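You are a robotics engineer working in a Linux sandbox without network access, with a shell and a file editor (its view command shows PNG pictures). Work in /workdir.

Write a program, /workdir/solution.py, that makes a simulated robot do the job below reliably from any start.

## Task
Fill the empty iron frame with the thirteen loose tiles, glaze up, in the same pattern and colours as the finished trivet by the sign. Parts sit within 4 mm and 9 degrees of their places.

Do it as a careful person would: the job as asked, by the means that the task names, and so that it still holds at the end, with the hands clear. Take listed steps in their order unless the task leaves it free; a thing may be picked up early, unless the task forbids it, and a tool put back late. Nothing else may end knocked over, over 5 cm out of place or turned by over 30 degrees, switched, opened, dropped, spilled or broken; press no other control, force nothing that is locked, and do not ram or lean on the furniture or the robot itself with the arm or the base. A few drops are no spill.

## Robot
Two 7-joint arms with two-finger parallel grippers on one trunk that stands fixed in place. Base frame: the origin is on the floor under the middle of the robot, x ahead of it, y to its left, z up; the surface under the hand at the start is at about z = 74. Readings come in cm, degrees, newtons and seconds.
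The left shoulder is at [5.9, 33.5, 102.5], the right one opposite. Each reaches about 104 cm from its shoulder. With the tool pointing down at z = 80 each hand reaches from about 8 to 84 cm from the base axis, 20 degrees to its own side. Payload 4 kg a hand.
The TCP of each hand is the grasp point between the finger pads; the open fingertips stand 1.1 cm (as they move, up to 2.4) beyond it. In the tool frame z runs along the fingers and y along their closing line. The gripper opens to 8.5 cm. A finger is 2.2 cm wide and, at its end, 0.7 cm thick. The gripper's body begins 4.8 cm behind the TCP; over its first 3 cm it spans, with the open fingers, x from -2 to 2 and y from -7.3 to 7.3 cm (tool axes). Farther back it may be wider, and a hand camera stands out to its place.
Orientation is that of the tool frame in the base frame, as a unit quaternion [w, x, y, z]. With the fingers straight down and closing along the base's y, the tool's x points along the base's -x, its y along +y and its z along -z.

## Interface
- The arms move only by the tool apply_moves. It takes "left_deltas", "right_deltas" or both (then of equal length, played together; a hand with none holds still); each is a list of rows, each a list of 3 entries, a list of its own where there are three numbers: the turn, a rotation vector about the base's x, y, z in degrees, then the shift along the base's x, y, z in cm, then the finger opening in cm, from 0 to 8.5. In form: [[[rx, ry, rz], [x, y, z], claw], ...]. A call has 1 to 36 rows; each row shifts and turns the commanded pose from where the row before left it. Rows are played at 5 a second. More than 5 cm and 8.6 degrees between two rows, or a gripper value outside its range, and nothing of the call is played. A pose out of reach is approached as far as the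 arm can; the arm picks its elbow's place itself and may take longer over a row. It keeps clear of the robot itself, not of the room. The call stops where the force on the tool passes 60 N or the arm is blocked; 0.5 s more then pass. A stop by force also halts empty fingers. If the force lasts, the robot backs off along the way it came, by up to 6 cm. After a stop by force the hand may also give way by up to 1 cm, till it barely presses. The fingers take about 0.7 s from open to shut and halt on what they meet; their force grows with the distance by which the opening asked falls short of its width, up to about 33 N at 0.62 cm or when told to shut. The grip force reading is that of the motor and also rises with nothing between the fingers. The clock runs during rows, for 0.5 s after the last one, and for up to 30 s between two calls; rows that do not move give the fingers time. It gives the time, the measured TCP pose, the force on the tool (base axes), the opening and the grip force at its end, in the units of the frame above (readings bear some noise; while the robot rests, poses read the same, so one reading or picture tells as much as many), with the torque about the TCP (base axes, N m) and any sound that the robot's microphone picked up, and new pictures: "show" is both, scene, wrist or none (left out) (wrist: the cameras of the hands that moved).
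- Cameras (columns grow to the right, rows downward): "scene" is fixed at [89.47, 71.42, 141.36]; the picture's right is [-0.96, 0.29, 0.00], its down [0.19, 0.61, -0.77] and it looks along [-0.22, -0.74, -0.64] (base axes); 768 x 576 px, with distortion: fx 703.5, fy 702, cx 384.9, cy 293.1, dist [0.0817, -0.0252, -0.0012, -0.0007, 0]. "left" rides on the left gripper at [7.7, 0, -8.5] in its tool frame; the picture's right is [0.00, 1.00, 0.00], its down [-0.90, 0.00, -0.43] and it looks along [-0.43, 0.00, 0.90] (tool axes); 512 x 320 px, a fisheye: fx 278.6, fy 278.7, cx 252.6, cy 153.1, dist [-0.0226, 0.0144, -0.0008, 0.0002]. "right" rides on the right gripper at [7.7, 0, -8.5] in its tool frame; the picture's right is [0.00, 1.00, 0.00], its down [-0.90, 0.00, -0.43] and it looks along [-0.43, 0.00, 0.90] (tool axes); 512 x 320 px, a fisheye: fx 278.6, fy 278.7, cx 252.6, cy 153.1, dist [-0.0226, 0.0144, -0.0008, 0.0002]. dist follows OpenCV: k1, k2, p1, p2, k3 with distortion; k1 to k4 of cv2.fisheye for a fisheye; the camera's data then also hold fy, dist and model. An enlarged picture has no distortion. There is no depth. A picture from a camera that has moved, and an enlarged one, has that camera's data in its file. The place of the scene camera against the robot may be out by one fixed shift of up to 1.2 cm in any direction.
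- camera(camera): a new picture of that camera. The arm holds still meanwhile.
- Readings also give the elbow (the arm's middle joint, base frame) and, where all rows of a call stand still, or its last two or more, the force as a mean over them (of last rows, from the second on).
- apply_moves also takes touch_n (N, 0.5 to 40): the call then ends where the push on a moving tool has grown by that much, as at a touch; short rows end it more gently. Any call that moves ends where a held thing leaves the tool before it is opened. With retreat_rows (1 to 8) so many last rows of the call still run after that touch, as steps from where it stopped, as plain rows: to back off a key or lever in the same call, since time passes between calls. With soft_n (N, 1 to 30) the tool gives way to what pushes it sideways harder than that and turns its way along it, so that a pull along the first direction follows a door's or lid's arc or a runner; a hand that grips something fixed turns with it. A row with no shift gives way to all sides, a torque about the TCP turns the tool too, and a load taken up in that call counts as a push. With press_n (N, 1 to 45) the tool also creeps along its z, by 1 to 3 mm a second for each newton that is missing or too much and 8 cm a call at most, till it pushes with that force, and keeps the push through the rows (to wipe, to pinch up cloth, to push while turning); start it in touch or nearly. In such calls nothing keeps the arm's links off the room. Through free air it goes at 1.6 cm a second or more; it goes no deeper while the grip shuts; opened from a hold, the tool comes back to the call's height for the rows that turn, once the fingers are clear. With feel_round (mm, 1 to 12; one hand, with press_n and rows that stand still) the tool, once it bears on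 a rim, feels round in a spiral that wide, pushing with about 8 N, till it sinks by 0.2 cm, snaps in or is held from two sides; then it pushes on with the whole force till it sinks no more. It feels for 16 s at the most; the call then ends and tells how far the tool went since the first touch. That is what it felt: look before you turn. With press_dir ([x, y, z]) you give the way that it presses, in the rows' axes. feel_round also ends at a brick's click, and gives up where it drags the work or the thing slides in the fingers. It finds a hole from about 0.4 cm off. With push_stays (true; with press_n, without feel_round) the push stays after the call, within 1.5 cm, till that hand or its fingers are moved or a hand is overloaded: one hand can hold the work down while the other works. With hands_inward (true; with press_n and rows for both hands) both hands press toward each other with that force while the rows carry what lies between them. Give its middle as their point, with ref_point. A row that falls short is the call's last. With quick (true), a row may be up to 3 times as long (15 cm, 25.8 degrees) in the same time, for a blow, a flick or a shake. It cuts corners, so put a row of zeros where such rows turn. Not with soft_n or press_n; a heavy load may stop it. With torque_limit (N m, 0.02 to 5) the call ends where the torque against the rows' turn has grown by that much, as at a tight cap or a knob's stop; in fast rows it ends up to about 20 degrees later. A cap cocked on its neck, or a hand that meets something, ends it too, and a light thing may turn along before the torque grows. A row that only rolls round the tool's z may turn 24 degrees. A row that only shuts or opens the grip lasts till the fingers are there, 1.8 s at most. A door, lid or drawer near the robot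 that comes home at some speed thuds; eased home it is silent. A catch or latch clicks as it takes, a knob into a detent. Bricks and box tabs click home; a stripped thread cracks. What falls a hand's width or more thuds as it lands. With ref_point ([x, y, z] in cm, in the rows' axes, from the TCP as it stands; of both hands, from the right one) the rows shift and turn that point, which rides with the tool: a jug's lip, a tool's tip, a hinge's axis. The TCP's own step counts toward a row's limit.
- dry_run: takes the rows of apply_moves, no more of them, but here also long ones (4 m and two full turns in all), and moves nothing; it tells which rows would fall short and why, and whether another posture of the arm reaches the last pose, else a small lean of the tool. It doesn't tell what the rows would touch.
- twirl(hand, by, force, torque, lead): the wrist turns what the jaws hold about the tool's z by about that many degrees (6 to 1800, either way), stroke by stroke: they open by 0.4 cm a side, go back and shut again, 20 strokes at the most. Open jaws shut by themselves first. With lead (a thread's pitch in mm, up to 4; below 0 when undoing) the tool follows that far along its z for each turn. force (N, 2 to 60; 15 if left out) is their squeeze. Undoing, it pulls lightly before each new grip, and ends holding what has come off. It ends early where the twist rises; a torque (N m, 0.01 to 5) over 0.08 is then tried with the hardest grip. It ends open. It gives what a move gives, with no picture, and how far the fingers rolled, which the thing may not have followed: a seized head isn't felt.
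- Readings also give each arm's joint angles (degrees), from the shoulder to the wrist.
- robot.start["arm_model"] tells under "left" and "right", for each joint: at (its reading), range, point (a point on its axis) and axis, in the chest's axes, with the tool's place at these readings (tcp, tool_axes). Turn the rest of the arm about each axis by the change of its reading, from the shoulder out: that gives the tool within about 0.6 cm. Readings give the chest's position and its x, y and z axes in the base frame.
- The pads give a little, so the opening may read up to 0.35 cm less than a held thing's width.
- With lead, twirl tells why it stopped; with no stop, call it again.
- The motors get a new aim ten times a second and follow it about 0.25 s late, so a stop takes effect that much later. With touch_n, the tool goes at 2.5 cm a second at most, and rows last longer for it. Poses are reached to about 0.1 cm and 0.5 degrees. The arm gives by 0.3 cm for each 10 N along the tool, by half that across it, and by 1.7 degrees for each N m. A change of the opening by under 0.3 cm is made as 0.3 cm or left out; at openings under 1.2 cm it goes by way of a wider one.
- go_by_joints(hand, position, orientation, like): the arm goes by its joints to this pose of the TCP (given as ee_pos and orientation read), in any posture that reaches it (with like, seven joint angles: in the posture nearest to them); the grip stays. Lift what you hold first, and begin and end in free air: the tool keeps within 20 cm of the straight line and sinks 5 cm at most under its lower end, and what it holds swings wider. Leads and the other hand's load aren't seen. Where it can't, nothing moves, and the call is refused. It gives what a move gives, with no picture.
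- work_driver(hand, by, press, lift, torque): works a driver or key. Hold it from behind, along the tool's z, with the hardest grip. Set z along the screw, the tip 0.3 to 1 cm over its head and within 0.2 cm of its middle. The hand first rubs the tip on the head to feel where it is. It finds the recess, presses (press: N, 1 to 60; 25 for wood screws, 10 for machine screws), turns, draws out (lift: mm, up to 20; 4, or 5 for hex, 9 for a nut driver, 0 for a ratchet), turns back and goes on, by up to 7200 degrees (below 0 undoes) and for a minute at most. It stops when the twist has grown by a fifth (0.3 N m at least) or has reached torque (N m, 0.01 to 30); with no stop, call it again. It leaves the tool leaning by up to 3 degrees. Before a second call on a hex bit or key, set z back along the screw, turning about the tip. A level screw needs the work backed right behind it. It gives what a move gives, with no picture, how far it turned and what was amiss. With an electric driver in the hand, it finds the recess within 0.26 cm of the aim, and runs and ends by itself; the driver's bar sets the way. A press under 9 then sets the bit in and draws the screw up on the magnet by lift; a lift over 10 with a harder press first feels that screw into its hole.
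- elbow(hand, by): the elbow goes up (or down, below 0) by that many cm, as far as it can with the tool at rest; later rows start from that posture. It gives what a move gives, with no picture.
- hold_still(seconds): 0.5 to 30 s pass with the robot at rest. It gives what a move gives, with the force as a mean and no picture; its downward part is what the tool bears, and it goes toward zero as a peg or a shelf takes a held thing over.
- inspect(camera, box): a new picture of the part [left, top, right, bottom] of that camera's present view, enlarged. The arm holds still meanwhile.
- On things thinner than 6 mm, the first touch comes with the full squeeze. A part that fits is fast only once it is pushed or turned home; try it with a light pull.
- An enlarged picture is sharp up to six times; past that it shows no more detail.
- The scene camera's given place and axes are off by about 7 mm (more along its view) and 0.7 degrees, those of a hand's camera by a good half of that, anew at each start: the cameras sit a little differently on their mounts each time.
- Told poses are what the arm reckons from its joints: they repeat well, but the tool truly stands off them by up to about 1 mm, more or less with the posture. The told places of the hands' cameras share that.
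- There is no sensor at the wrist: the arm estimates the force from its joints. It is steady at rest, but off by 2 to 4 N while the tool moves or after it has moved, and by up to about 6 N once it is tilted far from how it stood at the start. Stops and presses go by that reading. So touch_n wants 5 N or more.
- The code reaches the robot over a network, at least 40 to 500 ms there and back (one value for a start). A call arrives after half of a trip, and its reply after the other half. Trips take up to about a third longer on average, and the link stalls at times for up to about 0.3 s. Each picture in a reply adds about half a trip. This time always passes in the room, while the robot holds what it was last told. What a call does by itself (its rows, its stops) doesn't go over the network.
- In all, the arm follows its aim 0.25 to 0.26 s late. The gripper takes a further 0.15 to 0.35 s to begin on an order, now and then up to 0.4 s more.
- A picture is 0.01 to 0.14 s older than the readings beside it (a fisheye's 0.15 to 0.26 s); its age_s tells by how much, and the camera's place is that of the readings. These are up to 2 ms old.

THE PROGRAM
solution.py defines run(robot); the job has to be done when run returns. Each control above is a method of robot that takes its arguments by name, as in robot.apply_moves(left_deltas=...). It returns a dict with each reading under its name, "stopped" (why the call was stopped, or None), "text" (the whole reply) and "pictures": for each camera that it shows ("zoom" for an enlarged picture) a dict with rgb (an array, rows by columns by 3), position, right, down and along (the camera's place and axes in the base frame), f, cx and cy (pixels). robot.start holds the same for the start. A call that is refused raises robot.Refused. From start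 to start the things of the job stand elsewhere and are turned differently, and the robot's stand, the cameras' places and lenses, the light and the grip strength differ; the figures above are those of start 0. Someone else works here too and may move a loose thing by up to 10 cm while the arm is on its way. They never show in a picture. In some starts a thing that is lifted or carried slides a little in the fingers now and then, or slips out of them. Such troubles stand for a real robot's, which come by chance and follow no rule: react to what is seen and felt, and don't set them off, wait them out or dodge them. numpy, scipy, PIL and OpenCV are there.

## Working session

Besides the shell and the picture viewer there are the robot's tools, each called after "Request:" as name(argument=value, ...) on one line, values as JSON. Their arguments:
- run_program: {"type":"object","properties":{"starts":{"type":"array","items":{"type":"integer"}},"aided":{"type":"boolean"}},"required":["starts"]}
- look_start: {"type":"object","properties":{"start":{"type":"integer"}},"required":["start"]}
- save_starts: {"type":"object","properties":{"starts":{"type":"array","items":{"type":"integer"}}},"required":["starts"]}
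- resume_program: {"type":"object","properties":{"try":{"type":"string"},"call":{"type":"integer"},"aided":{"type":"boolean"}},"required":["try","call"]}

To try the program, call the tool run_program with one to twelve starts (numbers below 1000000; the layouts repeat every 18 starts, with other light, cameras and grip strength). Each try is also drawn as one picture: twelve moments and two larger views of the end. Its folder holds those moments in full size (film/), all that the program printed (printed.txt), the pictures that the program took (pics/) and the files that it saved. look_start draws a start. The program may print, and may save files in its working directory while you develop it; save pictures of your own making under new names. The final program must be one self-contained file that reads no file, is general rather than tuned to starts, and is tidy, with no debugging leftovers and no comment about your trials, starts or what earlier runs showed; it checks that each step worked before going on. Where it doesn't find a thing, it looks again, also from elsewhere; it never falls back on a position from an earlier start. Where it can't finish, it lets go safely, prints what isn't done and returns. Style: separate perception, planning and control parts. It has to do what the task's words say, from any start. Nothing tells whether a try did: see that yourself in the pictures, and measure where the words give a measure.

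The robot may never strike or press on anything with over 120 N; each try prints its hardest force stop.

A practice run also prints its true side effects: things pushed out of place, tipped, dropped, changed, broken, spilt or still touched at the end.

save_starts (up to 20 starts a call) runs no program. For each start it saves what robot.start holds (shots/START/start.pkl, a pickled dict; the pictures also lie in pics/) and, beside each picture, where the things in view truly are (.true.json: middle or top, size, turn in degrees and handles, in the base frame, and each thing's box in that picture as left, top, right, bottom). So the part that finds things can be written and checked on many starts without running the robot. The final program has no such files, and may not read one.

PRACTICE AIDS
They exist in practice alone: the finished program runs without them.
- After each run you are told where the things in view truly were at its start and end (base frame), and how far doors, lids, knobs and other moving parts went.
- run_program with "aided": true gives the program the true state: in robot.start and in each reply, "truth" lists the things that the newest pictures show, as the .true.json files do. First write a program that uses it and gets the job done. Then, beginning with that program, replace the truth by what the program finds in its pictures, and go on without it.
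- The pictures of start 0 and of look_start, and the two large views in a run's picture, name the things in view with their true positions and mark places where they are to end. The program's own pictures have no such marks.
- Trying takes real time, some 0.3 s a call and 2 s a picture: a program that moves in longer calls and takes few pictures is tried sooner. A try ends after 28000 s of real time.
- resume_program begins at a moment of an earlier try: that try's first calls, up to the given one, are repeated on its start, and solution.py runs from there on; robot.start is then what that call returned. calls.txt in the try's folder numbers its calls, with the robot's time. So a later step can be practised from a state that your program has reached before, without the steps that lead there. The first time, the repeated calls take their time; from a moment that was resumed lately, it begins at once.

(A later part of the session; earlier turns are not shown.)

```bash
cd /workdir && cat src/d_control.py src/e_job.py | head -c 29000
```

```text
# ======================================================================================
# Control
# ======================================================================================

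MAX_ROWS = 36
ROW_TURN = 8.0
SQUEEZE = 0.7
EASY_POSTURE = [0.0, 20.0, 0.0, 100.0, 0.0, 60.0, 0.0]


class Arm:
    """One arm with its gripper and camera."""

    def __init__(self, robot, side):
        self.robot, self.side = robot, side
        self.sign = 1.0 if side == "left" else -1.0
        self.lens = robot.start["pictures"][side]
        self.reach = Reach(side, np.add(robot.start["chest position"], robot.start["arm_model"][side]["point"][1]))
        self.lift, self.mount, self.calibrated = 0.0, np.eye(4), False
        self.read(robot.start)
        self.claw = min(self.opening, 8.5)

    def read(self, reply):
        w, x, y, z = reply[f"{self.side}_orientation"]
        self.tool = raised(rigid(Rotation.from_quat([x, y, z, w]).as_matrix(), reply[f"{self.side}_ee_pos"]), self.lift)
        self.opening, self.joints = reply[f"{self.side}_width"], reply[f"{self.side}_joint angles"]

    def correct(self, lift, mount):
        """From now on, reckon with the readings' error in height and the camera's offset on its mount."""
        self.tool, self.lift, self.mount, self.calibrated = raised(self.tool, lift), lift, mount, True

    def call(self, control, **arguments):
        try:
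            return getattr(self.robot, control)(**arguments)
        except self.robot.Refused as refusal:
            raise Setback(f"the robot refused {control}: {refusal}") from refusal

    def fingertip_height(self, tool=None):
        """The height of the hand's lowest point."""
        return hand_bottom(self.tool if tool is None else tool, self.opening)

    def with_fingertips_at(self, tool, z):
        return raised(tool, z - self.fingertip_height(tool))

    def holds(self):
        return self.opening > self.claw + 0.3

    def contorted(self):
        """Whether the wrist has folded over or the elbow has swung far aside."""
        return self.joints[5] < 5 or abs(self.joints[2]) > 65 or abs(self.joints[4]) > 80

    def unwound_heading(self, tool):
        """The heading, counted so that the wrist never turns through its stop."""
        return wrap(heading_of(tool) + 25 * self.sign) - 25 * self.sign

    def poses_between(self, start, goal, stride):
        first, last = self.unwound_heading(start), self.unwound_heading(goal)
        bearing = turn([0, 0, -first]) @ start[:3, :3]
        swing = turn_vector(turn([0, 0, -last]) @ goal[:3, :3] @ bearing.T)
        shift = goal[:3, 3] - start[:3, 3]
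        count = int(max(1, np.ceil(np.linalg.norm(shift) / stride),
                        np.ceil(np.linalg.norm(np.abs(swing) + [0, 0, abs(last - first)]) / ROW_TURN)))
        return [rigid(turn([0, 0, first + part * (last - first)]) @ turn(part * swing) @ bearing,
                      start[:3, 3] + part * shift)
                for part in np.arange(1, count + 1) / count]

    def course(self, goal, stride):
        """The poses, one a row, on the straight way to a goal. The heading turns far only with an eased wrist."""
        stops = [self.tool, goal]
        if abs(self.unwound_heading(goal) - self.unwound_heading(self.tool)) > 20.0:
            stops[1:1] = [eased(stop) for stop in stops if tilt_of(np.linalg.inv(stop) @ eased(stop)) > 12.0]
        return [pose for start, end in zip(stops, stops[1:]) for pose in self.poses_between(start, end, stride)]

    def rows_to(self, goal, stride):
        poses = [self.tool] + self.course(goal, stride)
        return [[turn_vector(after[:3, :3] @ before[:3, :3].T).tolist(), (after - before)[:3, 3].tolist(), self.claw]
                for before, after in zip(poses, poses[1:])]

    def still_rows(self, count):
        return [[[0.0, 0.0, 0.0], [0.0, 0.0, 0.0], self.claw]] * count

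    def play(self, rows, **options):
        """Play rows; tells why the robot stopped, or None."""
        for first in range(0, len(rows), MAX_ROWS):
            reply = self.call("apply_moves", **{f"{self.side}_deltas": rows[first:first + MAX_ROWS]}, **options)
            self.read(reply)
            if reply["stopped"]:
                return reply["stopped"]
        return None

    def travel(self, goal, stride=4.0, claw=None):
        """Go through free air, and come to rest."""
        self.claw = self.claw if claw is None else float(np.clip(claw, 0.0, 8.5))
        stopped = self.play(self.rows_to(goal, stride) + self.still_rows(2))
        if stopped:
            raise Setback(f"the {self.side} arm was stopped: {stopped}")
        if np.linalg.norm(self.tool[:3, 3] - goal[:3, 3]) > 1.5:
            raise Setback(f"the {self.side} arm fell short of its goal")

    def unfold_to(self, goal):
        """Go to a pose by the joints, into an easy posture."""
        x, y, z, w = Rotation.from_matrix(goal[:3, :3]).as_quat().tolist()
        self.read(self.call("go_by_joints", hand=self.side, position=raised(goal, -self.lift)[:3, 3].tolist(),
                            orientation=[w, x, y, z], like=EASY_POSTURE))

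    def feel_to(self, goal, stride=0.4, force=7.0):
        """Go slowly to a pose; tells whether it got there without being stopped."""
        return self.play(self.rows_to(goal, stride) + self.still_rows(1), touch_n=force) is None

    def set_claw(self, opening):
        self.claw = float(np.clip(opening, 0.0, 8.5))
        self.play(self.still_rows(2))

    def look(self, point, radius):
        """An enlarged picture of what lies within `radius` of a point."""
        local = transform(np.linalg.inv(self.tool @ CAMERA_IN_TOOL @ self.mount), point)
        ends = (local[:2] + radius * np.array([[-1, 0], [1, 0], [0, -1], [0, 1]])) / max(local[2], 3.0)
        lengths = np.maximum(np.linalg.norm(ends, axis=1, keepdims=True), 1e-6)
        pixels = self.lens["f"] * ends * np.arctan(lengths) / lengths + [self.lens["cx"], self.lens["cy"]]
        size = np.array(self.lens["rgb"].shape[1::-1])
        low = np.clip(pixels.min(axis=0), 0, size - 16)
        high = np.clip(pixels.max(axis=0), low + 16, size)
        reply = self.call("inspect", camera=self.side, box=[int(edge) for edge in (*low, *high)])
        return View(reply["pictures"]["zoom"], self.lift, self.mount, self.opening)


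# ======================================================================================
# The job
# ======================================================================================

MAX_ROUNDS, MAX_MOVES, MAX_HINTS = 30, 25, 4
TRAVEL_HEIGHT = TABLE + 6.0
CARRY_ROOM = 0.8

# Hand, place of its camera and heading. The main views cover the table; the others see it from elsewhere.
MAIN_VIEWS = (("left", (76, 20, 111), 0), ("left", (52, 20, 111), 0),
              ("right", (52, -17, 111), 0), ("right", (76, -17, 111), 0))
OTHER_VIEWS = (("right", (64, -34, 108), -20), ("right", (38, -12, 108), 0), ("right", (66, -4, 112), 20),
               ("left", (38, 16, 108), 0), ("left", (64, 36, 108), 20), ("left", (80, 8, 106), -20))
# Turn from the outward heading, lean, and place of the TCP from a tile, along the heading, across it and up.
CALIBRATION_VIEWS = ((0, 25, (-2, 5, 11)), (90, 0, (0, 0, 6)), (0, 0, (0, -3, 4.5)), (-90, 0, (0, 0, 6)))
# Turn from the outward heading, lean, and place of the camera from a point, outward and across.
TOP_VIEW, SLANT_VIEW = (0, 25, (-2, 0)), (0, 10, (9, 0))
SIDE_VIEWS = (TOP_VIEW, (90, 0, (0, 14)), (-90, 0, (0, -14)), (0, 0, (12, 0)), (0, 40, (-14, 0)), (90, 15, (-13, 4)))


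@contextlib.contextmanager
def surviving_setbacks():
    try:
        yield
    except Setback as setback:
        print(f"Setback: {setback}.")


class Job:
    def __init__(self, robot):
        self.arms = {side: Arm(robot, side) for side in ("left", "right")}
        self.arm = self.arms["left"]
        self.scene = Scene()
        self.planner = Planner(self.scene, {side: arm.reach for side, arm in self.arms.items()})
        self.held = None
        self.undisturbed = True

    # ---------------------------------------------------------------------------- hands

    def rise(self, height=TRAVEL_HEIGHT):
        if self.arm.fingertip_height() < height - 0.5:
            self.arm.travel(self.arm.with_fingertips_at(eased(self.arm.tool), height), stride=1.5)

    def park(self):
        arm = self.arm
        home = rigid(tool_rotation(0, 0), (42.0, 40.0 * arm.sign, 98.0))
        if arm.contorted():
            self.rise(TABLE + 16.0)
            arm.unfold_to(home)
        elif apart(arm.tool, home) > 2.0:
            arm.travel(home)

    def use(self, side):
        """Work with one arm, with the other out of its way."""
        if side != self.arm.side or self.arm.contorted():
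            self.park()
        self.arm = self.arms[side]
        return self.arm

    def use_for(self, point):
        """Go on with the same arm, unless a point lies well on the other one's side."""
        return self.use(self.arm.side if point[1] * self.arm.sign > -8.0 else "left" if point[1] > 0 else "right")

    # ---------------------------------------------------------------------------- calibration

    def calibrate(self, side):
        """Learn the camera's place by seeing a petal from four sides, and the table's height by touching it."""
        viewpoints = [point for point in MAIN_VIEWS + OTHER_VIEWS if point[0] == side]
        for viewpoint in sorted(viewpoints, key=lambda point: abs(point[1][0] - 55)):
            tiles = [tile for tile in self.look_at_table(*viewpoint)[1] if tile.score > SURE_SCORE]
            arm, stars = self.arm, [tile.pose for tile in tiles if tile.shape is STAR]
            petals = [tile for tile in tiles if tile.shape is PETAL
                      and all(apart(tile.pose, star) > 6.0 for star in stars)
                      and np.linalg.norm(tile.pose[:2, 3] - arm.reach.shoulder[:2]) < 68]
            for tile in sorted(petals, key=lambda tile: np.linalg.norm(tile.pose[:2, 3] - (60.0, 12.0 * arm.sign)))[:2]:
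                if self.calibrate_on(tile):
                    return
        raise Setback(f"the {side} hand found no tile to set its camera by")

    def calibrate_on(self, tile):
        arm, views, poses = self.arm, [], []
        outward = arm.reach.outward(tile.pose[:3, 3])
        for twist, lean, offset in CALIBRATION_VIEWS:
            heading = outward + twist * arm.sign
            arm.travel(rigid(tool_rotation(heading, lean), tile.pose[:3, 3] + turn([0, 0, heading]) @ offset), claw=8.5)
            views.append(arm.look(tile.pose[:3, 3], 4.8 if poses else 6.0))
            fit = fit_tile(views[-1], tile, 2.5)
            if fit.support < 0.85:
                return False
            poses.append(alike(tile.shape, fit.pose, tile.pose))
            tile.pose = levelled(poses[-1], poses[-1][2, 3])
        above = rigid(tool_rotation(outward, 0), np.mean([pose[:3, 3] for pose in poses], axis=0) + [0, 0, 4.7])
        arm.travel(above, claw=0.0)
        touched = not arm.feel_to(raised(above, -4.2), stride=0.25)
        top = arm.fingertip_height()
        arm.travel(raised(above, 2.5))
        mount, misfit = solve_mount(views, poses, top)
        if touched and misfit < 4.0:
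            arm.correct(TABLE + TILE_HEIGHT - top, mount)
        return arm.calibrated

    # ---------------------------------------------------------------------------- looking

    def look_at_table(self, side, eye, heading):
        arm = self.use(side)
        arm.travel(tool_for_eye(eye, heading, 25), claw=8.5)
        view = arm.look(np.append(eye[:2] + polar(8.0, heading), TABLE), 30.0)
        return view, sight_tiles(view, view.level_plane(TABLE + TILE_HEIGHT), 30.0, 0.2)

    def look_down(self, point, height, radius, viewpoint=TOP_VIEW):
        """A picture of a point by the hand at work, from `height` above it and as near a viewpoint as it reaches."""
        arm, (twist, lean, (out, across)) = self.arm, viewpoint
        outward = arm.reach.outward(point)
        tools = [tool_for_eye(point + turn([0, 0, outward]) @ [out + shift, across, height], outward + twist, lean)
                 for shift in sorted(range(-30, 21, 2), key=abs)]
        arm.travel(next(filter(arm.reach.takes, tools), tools[0]), claw=8.5)
        return arm.look(point, radius)

    def look_closely(self, tile, radius, others=()):
        """The pose of a tile that may lie in any way within `radius` of where it is thought to be, or None."""
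        view = self.look_down(tile.pose[:3, 3], 17.0, tile.shape.radius + radius + 0.5)
        pose = locate_tile(view, tile, radius, others=others)
        if pose is None or tilt_of(pose) > LEVEL_TILT or pose[2, 3] < TABLE + TILE_HEIGHT + 0.2:
            return pose
        view = self.look_down(pose[:3, 3], 15.0, tile.shape.radius + 1.5, SLANT_VIEW)  # from above, a tilt hardly shows
        second = locate_tile(view, replace(tile, pose=pose), 1.0, others=others)
        return pose if second is None else second

    def measure_frame(self, guess, radius):
        """Note the frame's pose as the hand at work sees it from above; gives that view, or None."""
        for _ in range(2):
            view = self.look_down(guess[:3, 3], 21.0, 12.5)
            frame = locate_frame(view, guess, radius)
            if frame is None or apart(frame, self.scene.trivet) < 10.0:
                return None
            if apart(frame, guess) < 3.0:
                self.scene.frame = frame
                return view
            guess = frame
        return None

    def find_frame(self, tour):
        """Find the finished trivet and the frame to be filled; gives a view of the frame from above."""
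        scene, guesses = self.scene, []
        view = None if scene.frame is None else self.measure_frame(scene.frame, 11.0)
        while view is None:
            table_view, tiles = next(tour, (None, None))
            if table_view is None:
                raise Setback("the frame or the finished trivet is not in view")
            self.note_trivet(table_view, tiles)
            guesses += match_outline(table_view, FRAME, "iron", table_view.level_plane(TABLE + FRAME_RIM), 28.0, 0.3)
            guesses.sort(key=lambda hit: hit[0])
            while view is None and scene.trivet is not None and guesses:
                score, guess = guesses.pop()
                if score > 0.5 and apart(guess, scene.trivet) > 10.0:
                    view = self.measure_frame(guess, 11.0)
        return view

    def note_trivet(self, view, tiles):
        scene = self.scene
        stars = [tile.pose for tile in tiles if tile.shape is STAR and tile.score > SURE_SCORE]
        for trivet, colours in read_trivets(view, stars):
            if scene.frame is None or apart(trivet, scene.trivet) < apart(trivet, scene.frame):
                scene.trivet, scene.slots = trivet, scene.slots or make_slots(colours)

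    def read_slots(self, view, slots):
        """Note which of these slots are filled; gives the tiles that lie at one of them, but not in it."""
        scene, strays = self.scene, []
        for slot in slots:
            glance = glance_at_slot(view, scene.frame, slot)
            if glance == "bare":
                slot.filled = False
            elif glance == "unclear" or not slot.filled:
                tile = Tile(slot.shape, slot.colour, scene.frame @ slot.place)
                tile.pose = self.look_closely(tile, 1.2)
                if tile.pose is not None and tile.pose[2, 3] > TABLE + MOSAIC_TOP - 0.4:
                    slot.filled = slot.holds(scene.frame, tile.pose)
                    strays += [] if slot.filled else [tile]
        return strays

    def in_reach(self, pose):
        return (any(arm.reach.covers(pose[:3, 3]) for arm in self.arms.values())
                and not within_frame(self.scene.trivet, pose, 1.5))

    def follow_hints(self, hints, tried):
        """Look closely at the likeliest sightings of the kinds of tile that are still unseen."""
        scene = self.scene
        for shape, colour in scene.unseen():
            sightings = [hint for hint in hints if hint.colour == colour]
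            for hint in distinct(likeliest(sightings, scene.known_poses(colour))):
                known = scene.known_poses(colour)
                if (shape, colour) not in scene.unseen() or len(tried[colour]) >= MAX_HINTS:
                    break
                if all(apart(hint.pose, pose) > 1.5 for pose in known + tried[colour]):
                    self.use_for(hint.pose[:3, 3])
                    pose = self.look_closely(hint, 2.5, known)
                    if pose is None:
                        tried[colour].append(hint.pose)
                    else:
                        scene.loose.append(Tile(shape, colour, pose))

    def follow_clay(self, patches):
        """Look from all sides at the largest patches of bare clay, for unseen tiles on edge or face down."""
        scene = self.scene
        tried = [tile.pose for tile in scene.loose if tilt_of(tile.pose) > LEVEL_TILT]
        for _, place in sorted(patches, key=lambda patch: -patch[0]):
            if scene.unseen() and self.in_reach(place) and all(apart(place, pose) > 4.0 for pose in tried):
                tried.append(place)
                self.use_for(place[:3, 3])
                views = [self.look_down(place[:3, 3], 18.0, 7.0, viewpoint) for viewpoint in SIDE_VIEWS]
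                tile, _ = max((match_solid(views, Tile(shape, colour, place), scene.known_poses(colour))
                               for shape, colour in scene.unseen()), key=lambda match: match[0].score * match[1])
                if tile.score > FAIR_SCORE and tilt_of(tile.pose) > 2 * LEVEL_TILT:
                    scene.loose.append(tile)
                    tried.append(tile.pose)

    def survey(self):
        """Look round until the trivet, the frame and every tile are accounted for, or no new view is left."""
        scene = self.scene
        viewpoints = sorted(MAIN_VIEWS, key=lambda point: point[0] != self.arm.side) + list(OTHER_VIEWS)
        tour, second_tour = itertools.tee(self.look_at_table(*point) for point in viewpoints)
        view = self.find_frame(tour)
        earlier = [tile for tile in scene.loose if not scene.is_astray(tile)]
        for slot in scene.slots:
            slot.askew = False
        scene.loose = distinct(self.read_slots(view, scene.slots))
        if not scene.open_slots():
            return
        hints = sight_tiles(view, raised(scene.frame, MOSAIC_TOP - FRAME_RIM + 0.4), 10.0, 0.15)
        patches, tried = sight_clay(view), collections.defaultdict(list)
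        for count, (view, tiles) in enumerate(second_tour, 1):
            self.note_trivet(view, tiles)
            tiles = [tile for tile in tiles if self.in_reach(tile.pose)]
            hints, patches = hints + tiles, patches + sight_clay(view)
            plain = [tile for tile in tiles if tile.score > SURE_SCORE and not scene.is_astray(tile)
                     and (self.undisturbed or any(map(tile.lies_as, earlier)))]
            scene.loose = distinct(scene.loose + plain)
            if count >= len(MAIN_VIEWS):
                self.follow_hints(hints, tried)
            if count in (len(MAIN_VIEWS), len(viewpoints)):
                self.follow_clay(patches)
            if not scene.unseen():
                return

    # ---------------------------------------------------------------------------- moving a tile

    def come_over(self, tile, tool, claw):
        """Bring the hand high over a pose in which it will work on a tile; that tile's place is then unknown."""
        height = max(TRAVEL_HEIGHT, self.scene.skyline() + 2.0, tile.shape.top(tile.pose) + 3.0)
        self.scene.loose.remove(tile)
        self.undisturbed = False
        self.rise(height)
        self.arm.travel(self.arm.with_fingertips_at(tool, height), claw=claw)

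    def push(self, stroke):
        arm = self.use(stroke.side)
        self.come_over(stroke.tile, stroke.start, claw=8.5)
        arm.set_claw(0.0)
        if arm.feel_to(stroke.start):
            arm.feel_to(stroke.end, stride=0.25)
        self.withdraw()

    def pick(self, move):
        arm, tile = self.use(move.side), move.tile
        self.come_over(tile, backed_off(tile.pose @ move.grip, APPROACH), claw=8.5)
        level = tilt_of(tile.pose) < LEVEL_TILT
        if level:
            pose = locate_tile(arm.look(tile.pose[:3, 3], tile.shape.radius + 1.5), tile)
            if pose is None or not tile.lies_as(replace(tile, pose=pose), 1.5):
                raise Setback(f"the {tile} does not lie as it did")
            tile.pose = pose
        tool, opening = tile.pose @ move.grip, move.pinch.width + 2 * move.room
        arm.travel(backed_off(tool, APPROACH), stride=0.8, claw=opening)
        reached = arm.feel_to(tool)
        if reached:
            arm.set_claw(move.pinch.width - SQUEEZE)
        if not reached or not -0.35 < arm.opening - move.pinch.width < (0.3 if level else 0.8):
            arm.set_claw(opening)
            self.withdraw()
            raise Setback(f"the fingers did not get hold of the {tile}")
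        self.held = move

    def withdraw(self):
        self.arm.travel(backed_off(self.arm.tool, 3.0), stride=1.5)

    def holds_tile(self):
        return self.held is not None and self.arm.holds()

    def check_hold(self):
        if not self.holds_tile():
            raise Setback(f"the {self.held.tile} slipped out of the fingers")

    def carry(self, goal):
        """Lift the held tile until it and the hand clear all else, however they turn, and bring it over a goal."""
        arm, move = self.arm, self.held
        end, to_tile = goal @ move.grip, np.linalg.inv(move.grip)
        depth = max(tool[2, 3] - min(move.tile.shape.bottom(tool @ to_tile), hand_bottom(tool, arm.opening))
                    for tool in [arm.tool] + arm.course(end, 10.0))
        height = self.scene.skyline(move.tile) + CARRY_ROOM + depth
        arm.travel(raised(arm.tool, max(height - arm.tool[2, 3], 1.5)), stride=1.0)
        self.check_hold()
        arm.travel(raised(end, max(height - end[2, 3], 1.5)), stride=3.0)
        self.check_hold()

    def see_grip(self):
        """Note where the held tile really sits in the fingers; tells whether it still sits well."""
        arm, move = self.arm, self.held
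        tile = replace(move.tile, pose=arm.tool @ np.linalg.inv(move.grip))
        view = arm.look(tile.pose[:3, 3], tile.shape.radius + 1.0)
        pose = locate_tile(view, tile, 0.7, [tile.pose[2, 3]], support=0.65)  # the fingers shade its edges
        if pose is None or tilt_of(pose) > 12.0:
            return False
        move.grip = np.linalg.inv(pose) @ arm.tool
        return True

    def lower_to(self, goal):
        """Lower the held tile to a goal, as far as there is room for the fingers; tells whether it got there."""
        arm, move = self.arm, self.held
        tool = goal @ move.grip
        tool = raised(tool, max(0.0, CLEARANCE - Relief(self.scene).headroom(tool, move.pinch.width)))
        arm.feel_to(tool, stride=0.25 if move.slot else 0.4)
        self.check_hold()
        return arm.tool[2, 3] - tool[2, 3] < 0.3

    def let_go(self):
        self.arm.set_claw(self.held.pinch.width + FINGER_ROOM)
        self.held = None
        self.withdraw()

    def place(self, move):
        scene, arm, tile = self.scene, self.use(move.side), move.tile
        planned_frame, filled = scene.frame, [slot for slot in scene.slots if slot.filled]
        view = self.measure_frame(planned_frame, 1.0)
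        if view is None:
            raise Setback("the frame is not where it was")
        if self.read_slots(view, filled) or not all(slot.filled for slot in filled):
            raise Setback("a tile has left its place in the frame")
        goal = scene.frame @ np.linalg.inv(planned_frame) @ move.spot
        self.pick(move)
        self.carry(goal)
        if not frame_stands_at(arm.look(scene.frame[:3, 3], 11.0), scene.frame):
            raise Setback("the frame seems to have moved")
        if not self.see_grip():
            raise Setback(f"the {tile} does not sit well in the fingers")
        for height in (1.85, 1.3):
            free = arm.feel_to(raised(goal @ move.grip, height), stride=0.25)
            self.check_hold()
            if not free:
                raise Setback(f"the {tile} met something over its place")
        if not self.lower_to(goal):
            raise Setback(f"the {tile} did not go down into its place")
        self.let_go()
        tile.pose = goal
        pose = locate_tile(arm.look(goal[:3, 3], tile.shape.radius + 1.5), tile, 0.6)
        if pose is None or not move.slot.holds(scene.frame, pose):
            raise Setback(f"the {tile} does not lie well in its place")
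        move.slot.filled = True

    def put_down(self, spot):
        """Lay the held tile on a spot of the table."""
        move = self.held
        self.carry(spot)
        if tilt_of(spot) < LEVEL_TILT:
            self.see_grip()
        self.lower_to(spot)
        self.let_go()
        self.scene.loose.append(replace(move.tile, pose=spot))

    def free_hand(self):
        """Get the hand empty and up. What it holds goes onto a free spot, else where it lay, else straight down."""
        move = self.held
        if self.holds_tile():
            aside = self.planner.onto_table(move) or self.planner.onto_table(move, onward=False)
            for spot in [aside.spot, move.tile.pose] if aside else [move.tile.pose]:
                with surviving_setbacks():
                    if self.holds_tile():
                        self.put_down(spot)
        if self.holds_tile():
            self.arm.feel_to(self.arm.with_fingertips_at(self.arm.tool, TABLE))
        if self.held is not None:
            self.let_go()
        self.rise(TRAVEL_HEIGHT + 5.0)

    def carry_out(self, move):
        try:
            if move.slot:
                self.place(move)
            else:
                self.pick(move)
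                self.put_down(move.spot)
        except Setback:
            self.planner.blame(move)
            raise

    # ---------------------------------------------------------------------------- the whole

    def work_round(self):
        """Survey the table, then move tiles while that holds good; tells whether there was anything to do."""
        for side in ("right", "left"):
            if not self.arms[side].calibrated:
                self.calibrate(side)
        self.survey()
        for count in range(MAX_MOVES):
            move = self.planner.next_move(self.arm.side)
            if move is None:
                return count > 0
            if isinstance(move, Stroke):
                self.push(move)
                break
            astray = self.scene.is_astray(move.tile)
            self.carry_out(move)
            if astray:
                break
        return True

    def work(self):
        for _ in range(MAX_ROUNDS):
            with surviving_setbacks():
                self.free_hand()
                if not self.work_round():
                    break
        for step in (self.free_hand, self.park):
            with surviving_setbacks():
                step()
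        self.report()

    def report(self):
        missing = [f"{slot.colour} {slot.shape.name}" for slot in self.scene.slots if slot.askew or not slot.filled]
        if not self.scene.slots:
            print("Not done: no tile is in place.")
        elif missing:
            print(f"Not done. Not in place: {', '.join(missing)}.")
        else:
            print("Done: all thirteen tiles are in place.")


def run(robot):
    Job(robot).work()
```

```bash
cd /workdir && cat src/d_control.py src/e_job.py | tail -c +29001
```

```text
(no output)
```

```bash
cd /workdir && cat src/c_planning.py
```

```text
# ======================================================================================
# Planning
# ======================================================================================

UPPER_ARM, FOREARM, WRIST_BEHIND_TOOL = 42.1, 31.4, 30.95
LEAST_REACH, SURE_REACH, FULL_REACH = 26.5, 71.5, 72.8
WRIST_BEND = 108.0
FINGER_ROOM = 0.7
CLEARANCE = 0.1
DEEP_GRIP = 1.4
DETOUR_COST = 5.0
PLACING_LEANS, FETCHING_LEANS, SLANTED_LEANS = range(0, 21, 4), range(0, 51, 5), range(-50, 61, 10)
LAYING_LEANS = ((-20, 50), (-50, 70), (-45, 65), (-40, 60), (-30, 50))
PICKING_ROLL, LAYING_ROLL = 48.0, 42.0
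FALLS_FLAT, STANDS_ON_EDGE, FACE_DOWN = 52.0, 92.0, 120.0
APPROACH = 2.3
STROKE_LENGTH, MAX_STROKES = 4.0, 6


class Setback(Exception):
    """A step did not work; the job goes on from a fresh look at the table."""


@dataclass(frozen=True)
class Pinch:
    """Where the pads meet a tile, in its frame: the point between them, their closing line and their distance."""
    centre: tuple
    line: tuple
    width: float
    cost: float

    def level_grip(self, lean, depth):
        """The tool in the frame of a level tile, with the fingers' lowest edge `depth` under its top."""
        heading = bearing_of(self.line) + 90
        rotation = tool_rotation(heading, lean)
        low_edge = np.append(self.centre[:2] - polar(PAD_HALF - lean / 50, heading), -depth)
        return rigid(rotation, low_edge - rotation @ [-PAD_HALF, 0.0, fingertip_depth(self.width)])

    def slanted_grips(self, pose):
        """The tools, in its frame, that come from above to a tile in any pose and can lay it down; and their costs."""
        line = pose[:3, :3] @ self.line
        roll = -np.degrees(np.arcsin(np.clip(line[2], -1.0, 1.0)))
        heights = {self.centre[2]} if tilt_of(pose) < FACE_DOWN else {-TILE_HEIGHT / 2, -TILE_HEIGHT - self.centre[2]}
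        for lean in SLANTED_LEANS if abs(roll) <= PICKING_ROLL else ():
            rotation = pose[:3, :3].T @ tool_rotation(bearing_of(line) + 90, lean, roll)
            for lying in lyings(rotation, pose)[:1]:
                slant = (lean / 30) ** 2 + abs(roll) / 25 + (tilt_of(lying) / 35) ** 2
                for z, bite, slide in itertools.product(heights, (1.0, 0.65, 0.35), (0.0, -0.6, 0.6)):
                    on_pad = [slide, 0.0, fingertip_depth(self.width) - bite]
                    taper = max(-TILE_HEIGHT / 2 - z, 0.0)  # a tile narrows toward its back
                    cost = slant + 1 / bite + abs(slide) + 8 * taper
                    yield rigid(rotation, np.append(self.centre[:2], z) - rotation @ on_pad), cost


def flattest(grip, face, limits):
    """The pose in which a hand at heading 0 brings a held tile's face (1: glaze, -1: back) most nearly up."""
    up = face * grip[2, :3]
    lean = np.clip(np.degrees(np.arctan2(up[0], 1e-6 - up[2])), *limits)
    roll = np.clip(-np.degrees(np.arcsin(np.clip(up[1], -1.0, 1.0))), -LAYING_ROLL, LAYING_ROLL)
    return rigid(tool_rotation(0, lean, roll) @ grip[:3, :3].T)


def lyings(grip, origin):
    """The poses, best first, in which to lay down a tile taken from `origin`; the hand leans far only where it must.
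    A tile that can't be turned glaze up at once is stood on edge, or just brought into the open, for a new grip."""
    easy, *far = (flattest(grip, 1, limits) for limits in LAYING_LEANS)
    if tilt_of(easy) < FALLS_FLAT:
        return [easy]
    steepest = FALLS_FLAT if tilt_of(origin) < FACE_DOWN else STANDS_ON_EDGE
    return ([pose for pose in far if tilt_of(pose) < steepest]
            or [pose for pose in [flattest(grip, -1, LAYING_LEANS[0])] if tilt_of(pose) > 180 - FALLS_FLAT])


def pinches(pairs):
    """Both ways of putting the pads on each (point, opposite point, cost)."""
    return [Pinch(tuple((one + other) / 2), tuple(sign * (other - one) / width), width, cost)
            for one, other, cost in pairs for width in [np.linalg.norm(other - one)] for sign in (1, -1)]


def side_pinches(*pairs):
    return pinches((np.append(one, -0.25), np.append(other, -0.25), cost) for one, other, cost in pairs)


def face_pinches(shape):
    return pinches((point, point - [0, 0, TILE_HEIGHT], 1.0) for point in at_height(shape.grid(0.6, 0.6), 0.0))


def facing(shape, vertex, side):
    """A vertex of a shape, and the point opposite it on a side."""
    point, start, end = (shape.outline[k % len(shape.outline)] for k in (vertex, side, side + 1))
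    return point, start + (end - start) * ((point - start) @ (end - start)) / ((end - start) @ (end - start))


ARM_OUTER, ARM_INNER = CORNER.outline[0, 0], CORNER.outline[3, 0]
PINCHES = {
    PETAL: side_pinches((*facing(PETAL, 4, 1), 0.0), (*facing(PETAL, 2, 4), 0.0), (*facing(PETAL, 1, 3), 1.0),
                        (*facing(PETAL, 5, 2), 1.0), (*PETAL.outline[[0, 3]], DETOUR_COST),
                        (*PETAL.outline[[2, 4]], DETOUR_COST)),
    STAR: side_pinches(*[(*STAR.outline[[k, k + 8]], 0.0) for k in range(1, 8, 2)]),
    CORNER: side_pinches(((-1.5, ARM_INNER), (-1.5, ARM_OUTER), 0.0), ((ARM_INNER, -1.5), (ARM_OUTER, -1.5), 0.0),
                         (np.full(2, ARM_INNER - PAD_HALF / np.sqrt(2)), np.full(2, ARM_OUTER), DETOUR_COST)),
}


def shallow_grip(shape, lean):
    """The least depth that holds a tile well; the fingers must end above its neighbours."""
    return 1.1 if shape is STAR else 0.6 + (PAD_HALF - lean / 50) * np.sin(np.radians(lean))


@dataclass
class Move:
    """Take a tile with one hand, `grip` being the tool in the tile's frame, to a slot or to a spot on the table."""
    tile: Tile
    side: str
    pinch: Pinch
    grip: np.ndarray
    cost: float
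    slot: Slot = None
    spot: np.ndarray = None
    room: float = FINGER_ROOM


@dataclass
class Stroke:
    """Push a tile with the shut fingers of one hand, from one pose of the tool to another."""
    tile: Tile
    side: str
    start: np.ndarray
    end: np.ndarray


@dataclass
class Reach:
    """Where one arm can put its tool."""
    side: str
    shoulder: np.ndarray

    def outward(self, point):
        return bearing_of(point[:2] - self.shoulder[:2])

    def covers(self, point):
        """Whether a point of the table is one at which this arm might work."""
        return point[0] > 38 and np.linalg.norm(point[:2] - self.shoulder[:2]) < 95 and abs(point[1]) < 55

    def to_wrist(self, tool):
        return tool[:3, 3] - WRIST_BEHIND_TOOL * tool[:3, 2] - self.shoulder

    def takes(self, tool, reach=SURE_REACH):
        """Whether a pose is within the range of the elbow, and of the wrist even with the elbow swung halfway aside."""
        way = self.to_wrist(tool)
        stretch = np.linalg.norm(way)
        if not LEAST_REACH < stretch < reach:
            return False
        ahead = tool[:3, 2] @ way / stretch
        up = (tool[2, 2] * stretch - ahead * way[2]) / np.hypot(*way[:2])
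        aside = np.sqrt(max(1 - ahead ** 2 - up ** 2, 0.0))
        dip = np.arccos((FOREARM ** 2 + stretch ** 2 - UPPER_ARM ** 2) / (2 * FOREARM * stretch))
        return np.cos(dip) * ahead - np.sin(dip) * (up + aside) / np.sqrt(2) > np.cos(np.radians(WRIST_BEND))

    def strain(self, tool, reach=SURE_REACH):
        """How awkward a pose is; infinite where the arm can't take it, or can't rise from it."""
        twist = abs(wrap(heading_of(tool) - self.outward(tool[:3, 3])))
        higher, across = raised(tool, 3.0), -tool[1, 3] * np.sign(self.shoulder[1])
        if twist > 120 or across > 16 or not (self.takes(tool, reach) and self.takes(higher, reach)):
            return np.inf
        return (twist / 120) ** 2 + max(np.linalg.norm(self.to_wrist(higher)) - 68, 0.0) / 5


@functools.lru_cache(maxsize=None)
def hand_points(narrowest, widest):
    """Points on the side of the hand that faces the work, while it closes between two openings."""
    points = []
    for opening in np.linspace(narrowest, widest, 3):
        for low, high in hand_boxes(opening):
            spacing = 0.25 if high[2] > -1.0 else 1.0
            xs, ys, zs = (np.linspace(a, b, int((b - a) / spacing) + 2) for a, b in zip(low, high))
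            points += itertools.product(xs, ys, zs[-1:])
            points += itertools.product(xs[[0, -1]], ys[[0, -1]], zs)
    return np.array(points)


def hand_bottom(tool, opening):
    """The height of the hand's lowest point."""
    return transform(tool, hand_points(round(opening, 1), round(opening, 1)))[:, 2].min()


def hand_meets(tool, opening, points):
    local, boxes = transform(np.linalg.inv(tool), points)[:, None], hand_boxes(opening)
    return bool(np.all((local > boxes[:, 0]) & (local < boxes[:, 1]), axis=2).any())


class Relief:
    """The height of what stands on the table, but for one tile."""
    ORIGIN, STEP, SIZE = np.array([15.0, -65.0]), 0.1, (1300, 1050)

    def __init__(self, scene, without=None):
        self.heights = np.full(self.SIZE, TABLE, np.float32)
        self.add(transform(scene.frame, at_height(square(FRAME_HALF + 0.15), 0.0)), TABLE + FRAME_RIM)
        self.add(transform(scene.frame, at_height(square(FRAME_HALF - RIM_WIDTH - 0.15), 0.0)), TABLE + FRAME_FLOOR)
        self.add(transform(scene.trivet, at_height(square(FRAME_HALF + 0.5), 0.0)), TABLE + MOSAIC_TOP)
        tiles = [(slot.shape, scene.frame @ slot.place, 0.2) for slot in scene.slots if slot.filled]
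        tiles += [(tile.shape, tile.pose, 0.3) for tile in scene.loose if tile is not without]
        for shape, pose, margin in tiles:
            below = self.heights.copy()
            for depth in np.linspace(0.0, TILE_HEIGHT, 1 if tilt_of(pose) < LEVEL_TILT else 17):
                self.add(transform(pose, at_height(inset(shape.outline, -margin), -depth)), shape.top(pose))
            np.maximum(self.heights, below, out=self.heights)

    def add(self, outline, height):
        cv2.fillPoly(self.heights, [self.cells(outline)], float(height))

    def cells(self, points):
        return np.rint((points[:, :2] - self.ORIGIN) / self.STEP).astype(np.int32)

    def under(self, points):
        columns, rows = np.clip(self.cells(points), 0, np.array(self.SIZE[::-1]) - 1).T
        return self.heights[rows, columns]

    def headroom(self, tool, width, room=FINGER_ROOM):
        """How far the hand can sink from a pose, round a thing of that width, before it meets something."""
        points = transform(tool, hand_points(round(width, 1), round(width + 2 * room, 1)))
        return (points[:, 2] - self.under(points)).min()

    def free_spots(self, radius):
        """Points of the table near the robot with nothing within `radius`."""
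        room = cv2.distanceTransform((self.heights <= TABLE).astype(np.uint8), cv2.DIST_L2, 3) * self.STEP
        return [np.array([x, y], float) for x in range(46, 79, 2) for y in range(-30, 39, 2)
                if room[int((y - self.ORIGIN[1]) / self.STEP), int((x - self.ORIGIN[0]) / self.STEP)] > radius]


class Planner:
    """Chooses which tile goes where next, with which hand and grip."""

    def __init__(self, scene, reaches):
        self.scene, self.reaches = scene, reaches
        self.failures, self.strokes = collections.Counter(), []

    def blame(self, move):
        """From now on, prefer other grips to that of a move that went wrong."""
        self.failures[move.side, move.pinch] += 0.7

    def ways_to_take(self, tile, leans, deep=False):
        """Moves without a goal yet: every grip on a level tile that an arm can reach with room for the hand."""
        relief, ways = Relief(self.scene, tile), []
        for reach, pinch, lean in itertools.product(self.reaches.values(), PINCHES[tile.shape], leans):
            depth = DEEP_GRIP if deep else shallow_grip(tile.shape, lean)
            tool = tile.pose @ pinch.level_grip(lean, depth)
            strain = reach.strain(tool, FULL_REACH if deep else SURE_REACH)
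            if np.isfinite(strain):
                room = min(relief.headroom(tool, pinch.width) - CLEARANCE, 0.0)
                if depth + room >= shallow_grip(PETAL, lean) - 0.15:
                    cost = strain + lean / 12 + pinch.cost - 2 * room + self.failures[reach.side, pinch]
                    ways.append(Move(tile, reach.side, pinch, pinch.level_grip(lean, depth + room), cost))
        return sorted(ways, key=lambda way: way.cost)

    def ways_to_rescue(self, tile):
        """The same, best first, for a tile that may lie in any way. Grips with little room to spare come last."""
        relief, skin = Relief(self.scene, tile), transform(tile.pose, tile.shape.skin)
        ways = [Move(tile, reach.side, pinch, grip,
                     cost + pinch.cost / 3 + reach.strain(tile.pose @ grip) + 3 * self.failures[reach.side, pinch])
                for pinch in PINCHES[tile.shape] + face_pinches(tile.shape)
                for grip, cost in pinch.slanted_grips(tile.pose) for reach in self.reaches.values()]
        ways = sorted((way for way in ways if np.isfinite(way.cost)), key=lambda way: way.cost)
        for (room, clearance), way in itertools.product(((FINGER_ROOM, CLEARANCE), (FINGER_ROOM / 2, 0.02)), ways):
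            tool, width = tile.pose @ way.grip, way.pinch.width
            path = [backed_off(tool, distance) for distance in np.linspace(0, APPROACH, 4)]
            if not hand_meets(tool, width + 0.1, skin) and all(
                    relief.headroom(pose, width, room) > clearance and not hand_meets(pose, width + room, skin)
                    for pose in path + [raised(path[-1], 1.5), raised(path[-1], 3.0)]):
                yield replace(way, room=room)

    def into_slot(self, ways, slot):
        """The best of these ways that also lets the arm set the tile into a slot, or None."""
        moves = []
        for way, turned in itertools.product(ways, np.arange(0, 360, slot.shape.period)):
            goal = self.scene.frame @ slot.place @ flat_pose(0, 0, 0, turned)
            cost = way.cost + self.reaches[way.side].strain(goal @ way.grip)
            if cost < DETOUR_COST:
                moves.append(replace(way, cost=cost, slot=slot, spot=goal))
        return min(moves, key=lambda move: move.cost, default=None)

    def onto_table(self, way, onward=True):
        """A move that lays a tile, as level as the grip allows, on a free spot of the table; or None.
        With `onward`, it is a spot from which the tile can go to its slot."""
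        tile, reach, relief = way.tile, self.reaches[way.side], Relief(self.scene, way.tile)
        slots = [slot for slot in self.scene.open_slots() if slot.takes(tile) and onward]
        spots = [spot for spot in relief.free_spots(tile.shape.radius + 2.5)
                 if np.linalg.norm(spot - reach.shoulder[:2]) < 66]
        spots.sort(key=lambda spot: np.linalg.norm(spot - tile.pose[:2, 3]))
        for lying in lyings(way.grip, tile.pose):
            bottom = tile.shape.bottom(lying)
            drop = max(0.0, bottom + CLEARANCE - hand_bottom(lying @ way.grip, way.pinch.width + FINGER_ROOM))
            for spot, twist in itertools.product(spots if drop < 1.0 else [], (0, -30, 30, -70, 70, -105, 105)):
                pose = flat_pose(*spot, TABLE + drop - bottom, reach.outward(spot) + twist) @ lying
                tool = pose @ way.grip
                if np.isfinite(reach.strain(tool)) and relief.headroom(tool, way.pinch.width) > -0.2:
                    ways = self.ways_to_take(replace(tile, pose=levelled(pose, TABLE + TILE_HEIGHT)), PLACING_LEANS)
                    if not slots or any(self.into_slot(ways, slot) for slot in slots):
                        return replace(way, slot=None, spot=pose)
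        return None

    def set_aside(self, tile):
        level_ways = self.ways_to_take(tile, FETCHING_LEANS, deep=True)[:3] if tilt_of(tile.pose) < LEVEL_TILT else []
        moves = (self.onto_table(way) for way in itertools.chain(level_ways, self.ways_to_rescue(tile)))
        return next(filter(None, moves), None)

    def push_free(self, tile):
        """A stroke that gives a tile with no room for a grip another pose; or None.
        It goes where least is in the way, rather outward than inward, and not as earlier strokes did."""
        relief, skin = Relief(self.scene, tile), transform(tile.pose, tile.shape.skin)
        outward = bearing_of(skin.mean(axis=0) - self.scene.frame[:3, 3])

        def cost(bearing):
            ahead = skin + np.append(polar(1.0, bearing), 0.0)
            repeats = sum(abs(wrap(bearing - earlier)) < 40 for earlier in self.strokes)
            return (relief.under(ahead) - ahead[:, 2]).max() + abs(wrap(bearing - outward)) / 120 + 2 * repeats

        heights = [z for z in TABLE + 0.25 + np.array([0.3, FRAME_RIM, MOSAIC_TOP]) if z < skin[:, 2].max() - 0.3]
        for bearing in sorted(range(0, 360, 20), key=cost) if len(self.strokes) < MAX_STROKES else ():
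            for z, offset, lean, reach in itertools.product(heights, (0, -1, 1, -2, 2), (0, 20), self.reaches.values()):
                exposed, way = skin[skin[:, 2] > z + 0.3], np.append(polar(1.0, bearing), 0.0)
                aim = np.append(exposed[:, :2].mean(axis=0) + polar(offset, bearing + 90), z)
                rotation = tool_rotation(reach.outward(aim), lean)
                tool = rigid(rotation, aim - rotation @ [-PAD_HALF * (lean > 0), 0.0, fingertip_depth(0.0)])
                run = [distance for distance in np.arange(-8.0, 3.0, 0.4)
                       if hand_meets(shifted(tool, distance * way), 0.0, exposed)]
                if len(run) < 4:
                    continue
                path = [shifted(tool, (run[0] + distance) * way) for distance in np.linspace(-1.5, STROKE_LENGTH, 8)]
                if (all(np.isfinite(reach.strain(pose)) and relief.headroom(pose, 0.0, 0.1) > CLEARANCE for pose in path)
                        and not any(hand_meets(raised(path[0], up), FINGER_ROOM, skin) for up in range(5))):
                    self.strokes.append(bearing)
                    return Stroke(tile, reach.side, path[0], path[-1])
        return None

    def clear_away(self, tiles):
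        """A move for one of these tiles, which have no direct way to a slot: by a grip if there is one, else a stroke.
        A tile that is all but seated and can't be gripped stays, as its neighbours will wedge it over."""
        move = next(filter(None, map(self.set_aside, tiles)), None)
        if move:
            return move
        for tile, slot in itertools.product(tiles, self.scene.open_slots()):
            if slot.takes(tile) and slot.holds(self.scene.frame, tile.pose, roughly=True):
                slot.filled = slot.askew = True
                self.scene.loose.remove(tile)
        return next(filter(None, (self.push_free(tile) for tile in tiles if tile in self.scene.loose)), None)

    def next_move(self, side):
        """Tiles that lie astray go first; then the open slots of the lowest rank. `side` is the hand at work."""
        scene = self.scene
        move = self.clear_away(sorted(scene.strays(), key=lambda tile: -tile.shape.top(tile.pose)))
        if move:
            return move
        strays = scene.strays()
        for rank in sorted({slot.rank for slot in scene.open_slots()}):
            slots = [slot for slot in scene.open_slots() if slot.rank == rank
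                     and all(apart(tile.pose, scene.frame @ slot.place) > 7.0 for tile in strays)]
            tiles = [tile for tile in scene.loose if tile not in strays and any(slot.takes(tile) for slot in slots)]
            if not tiles:
                continue
            ways = [self.ways_to_take(tile, PLACING_LEANS) for tile in tiles]
            moves = [[self.into_slot(options, slot) if slot.takes(tile) else None for slot in slots]
                     for tile, options in zip(tiles, ways)]
            costs = [[move.cost if move else 2 * DETOUR_COST for move in row] for row in moves]
            direct = [moves[row][column] for row, column in zip(*linear_sum_assignment(costs)) if moves[row][column]]
            if direct:
                return min(direct, key=lambda move: (move.side != side, move.cost))
            move = self.clear_away(tiles)
            if move:
                return move
        return None
```

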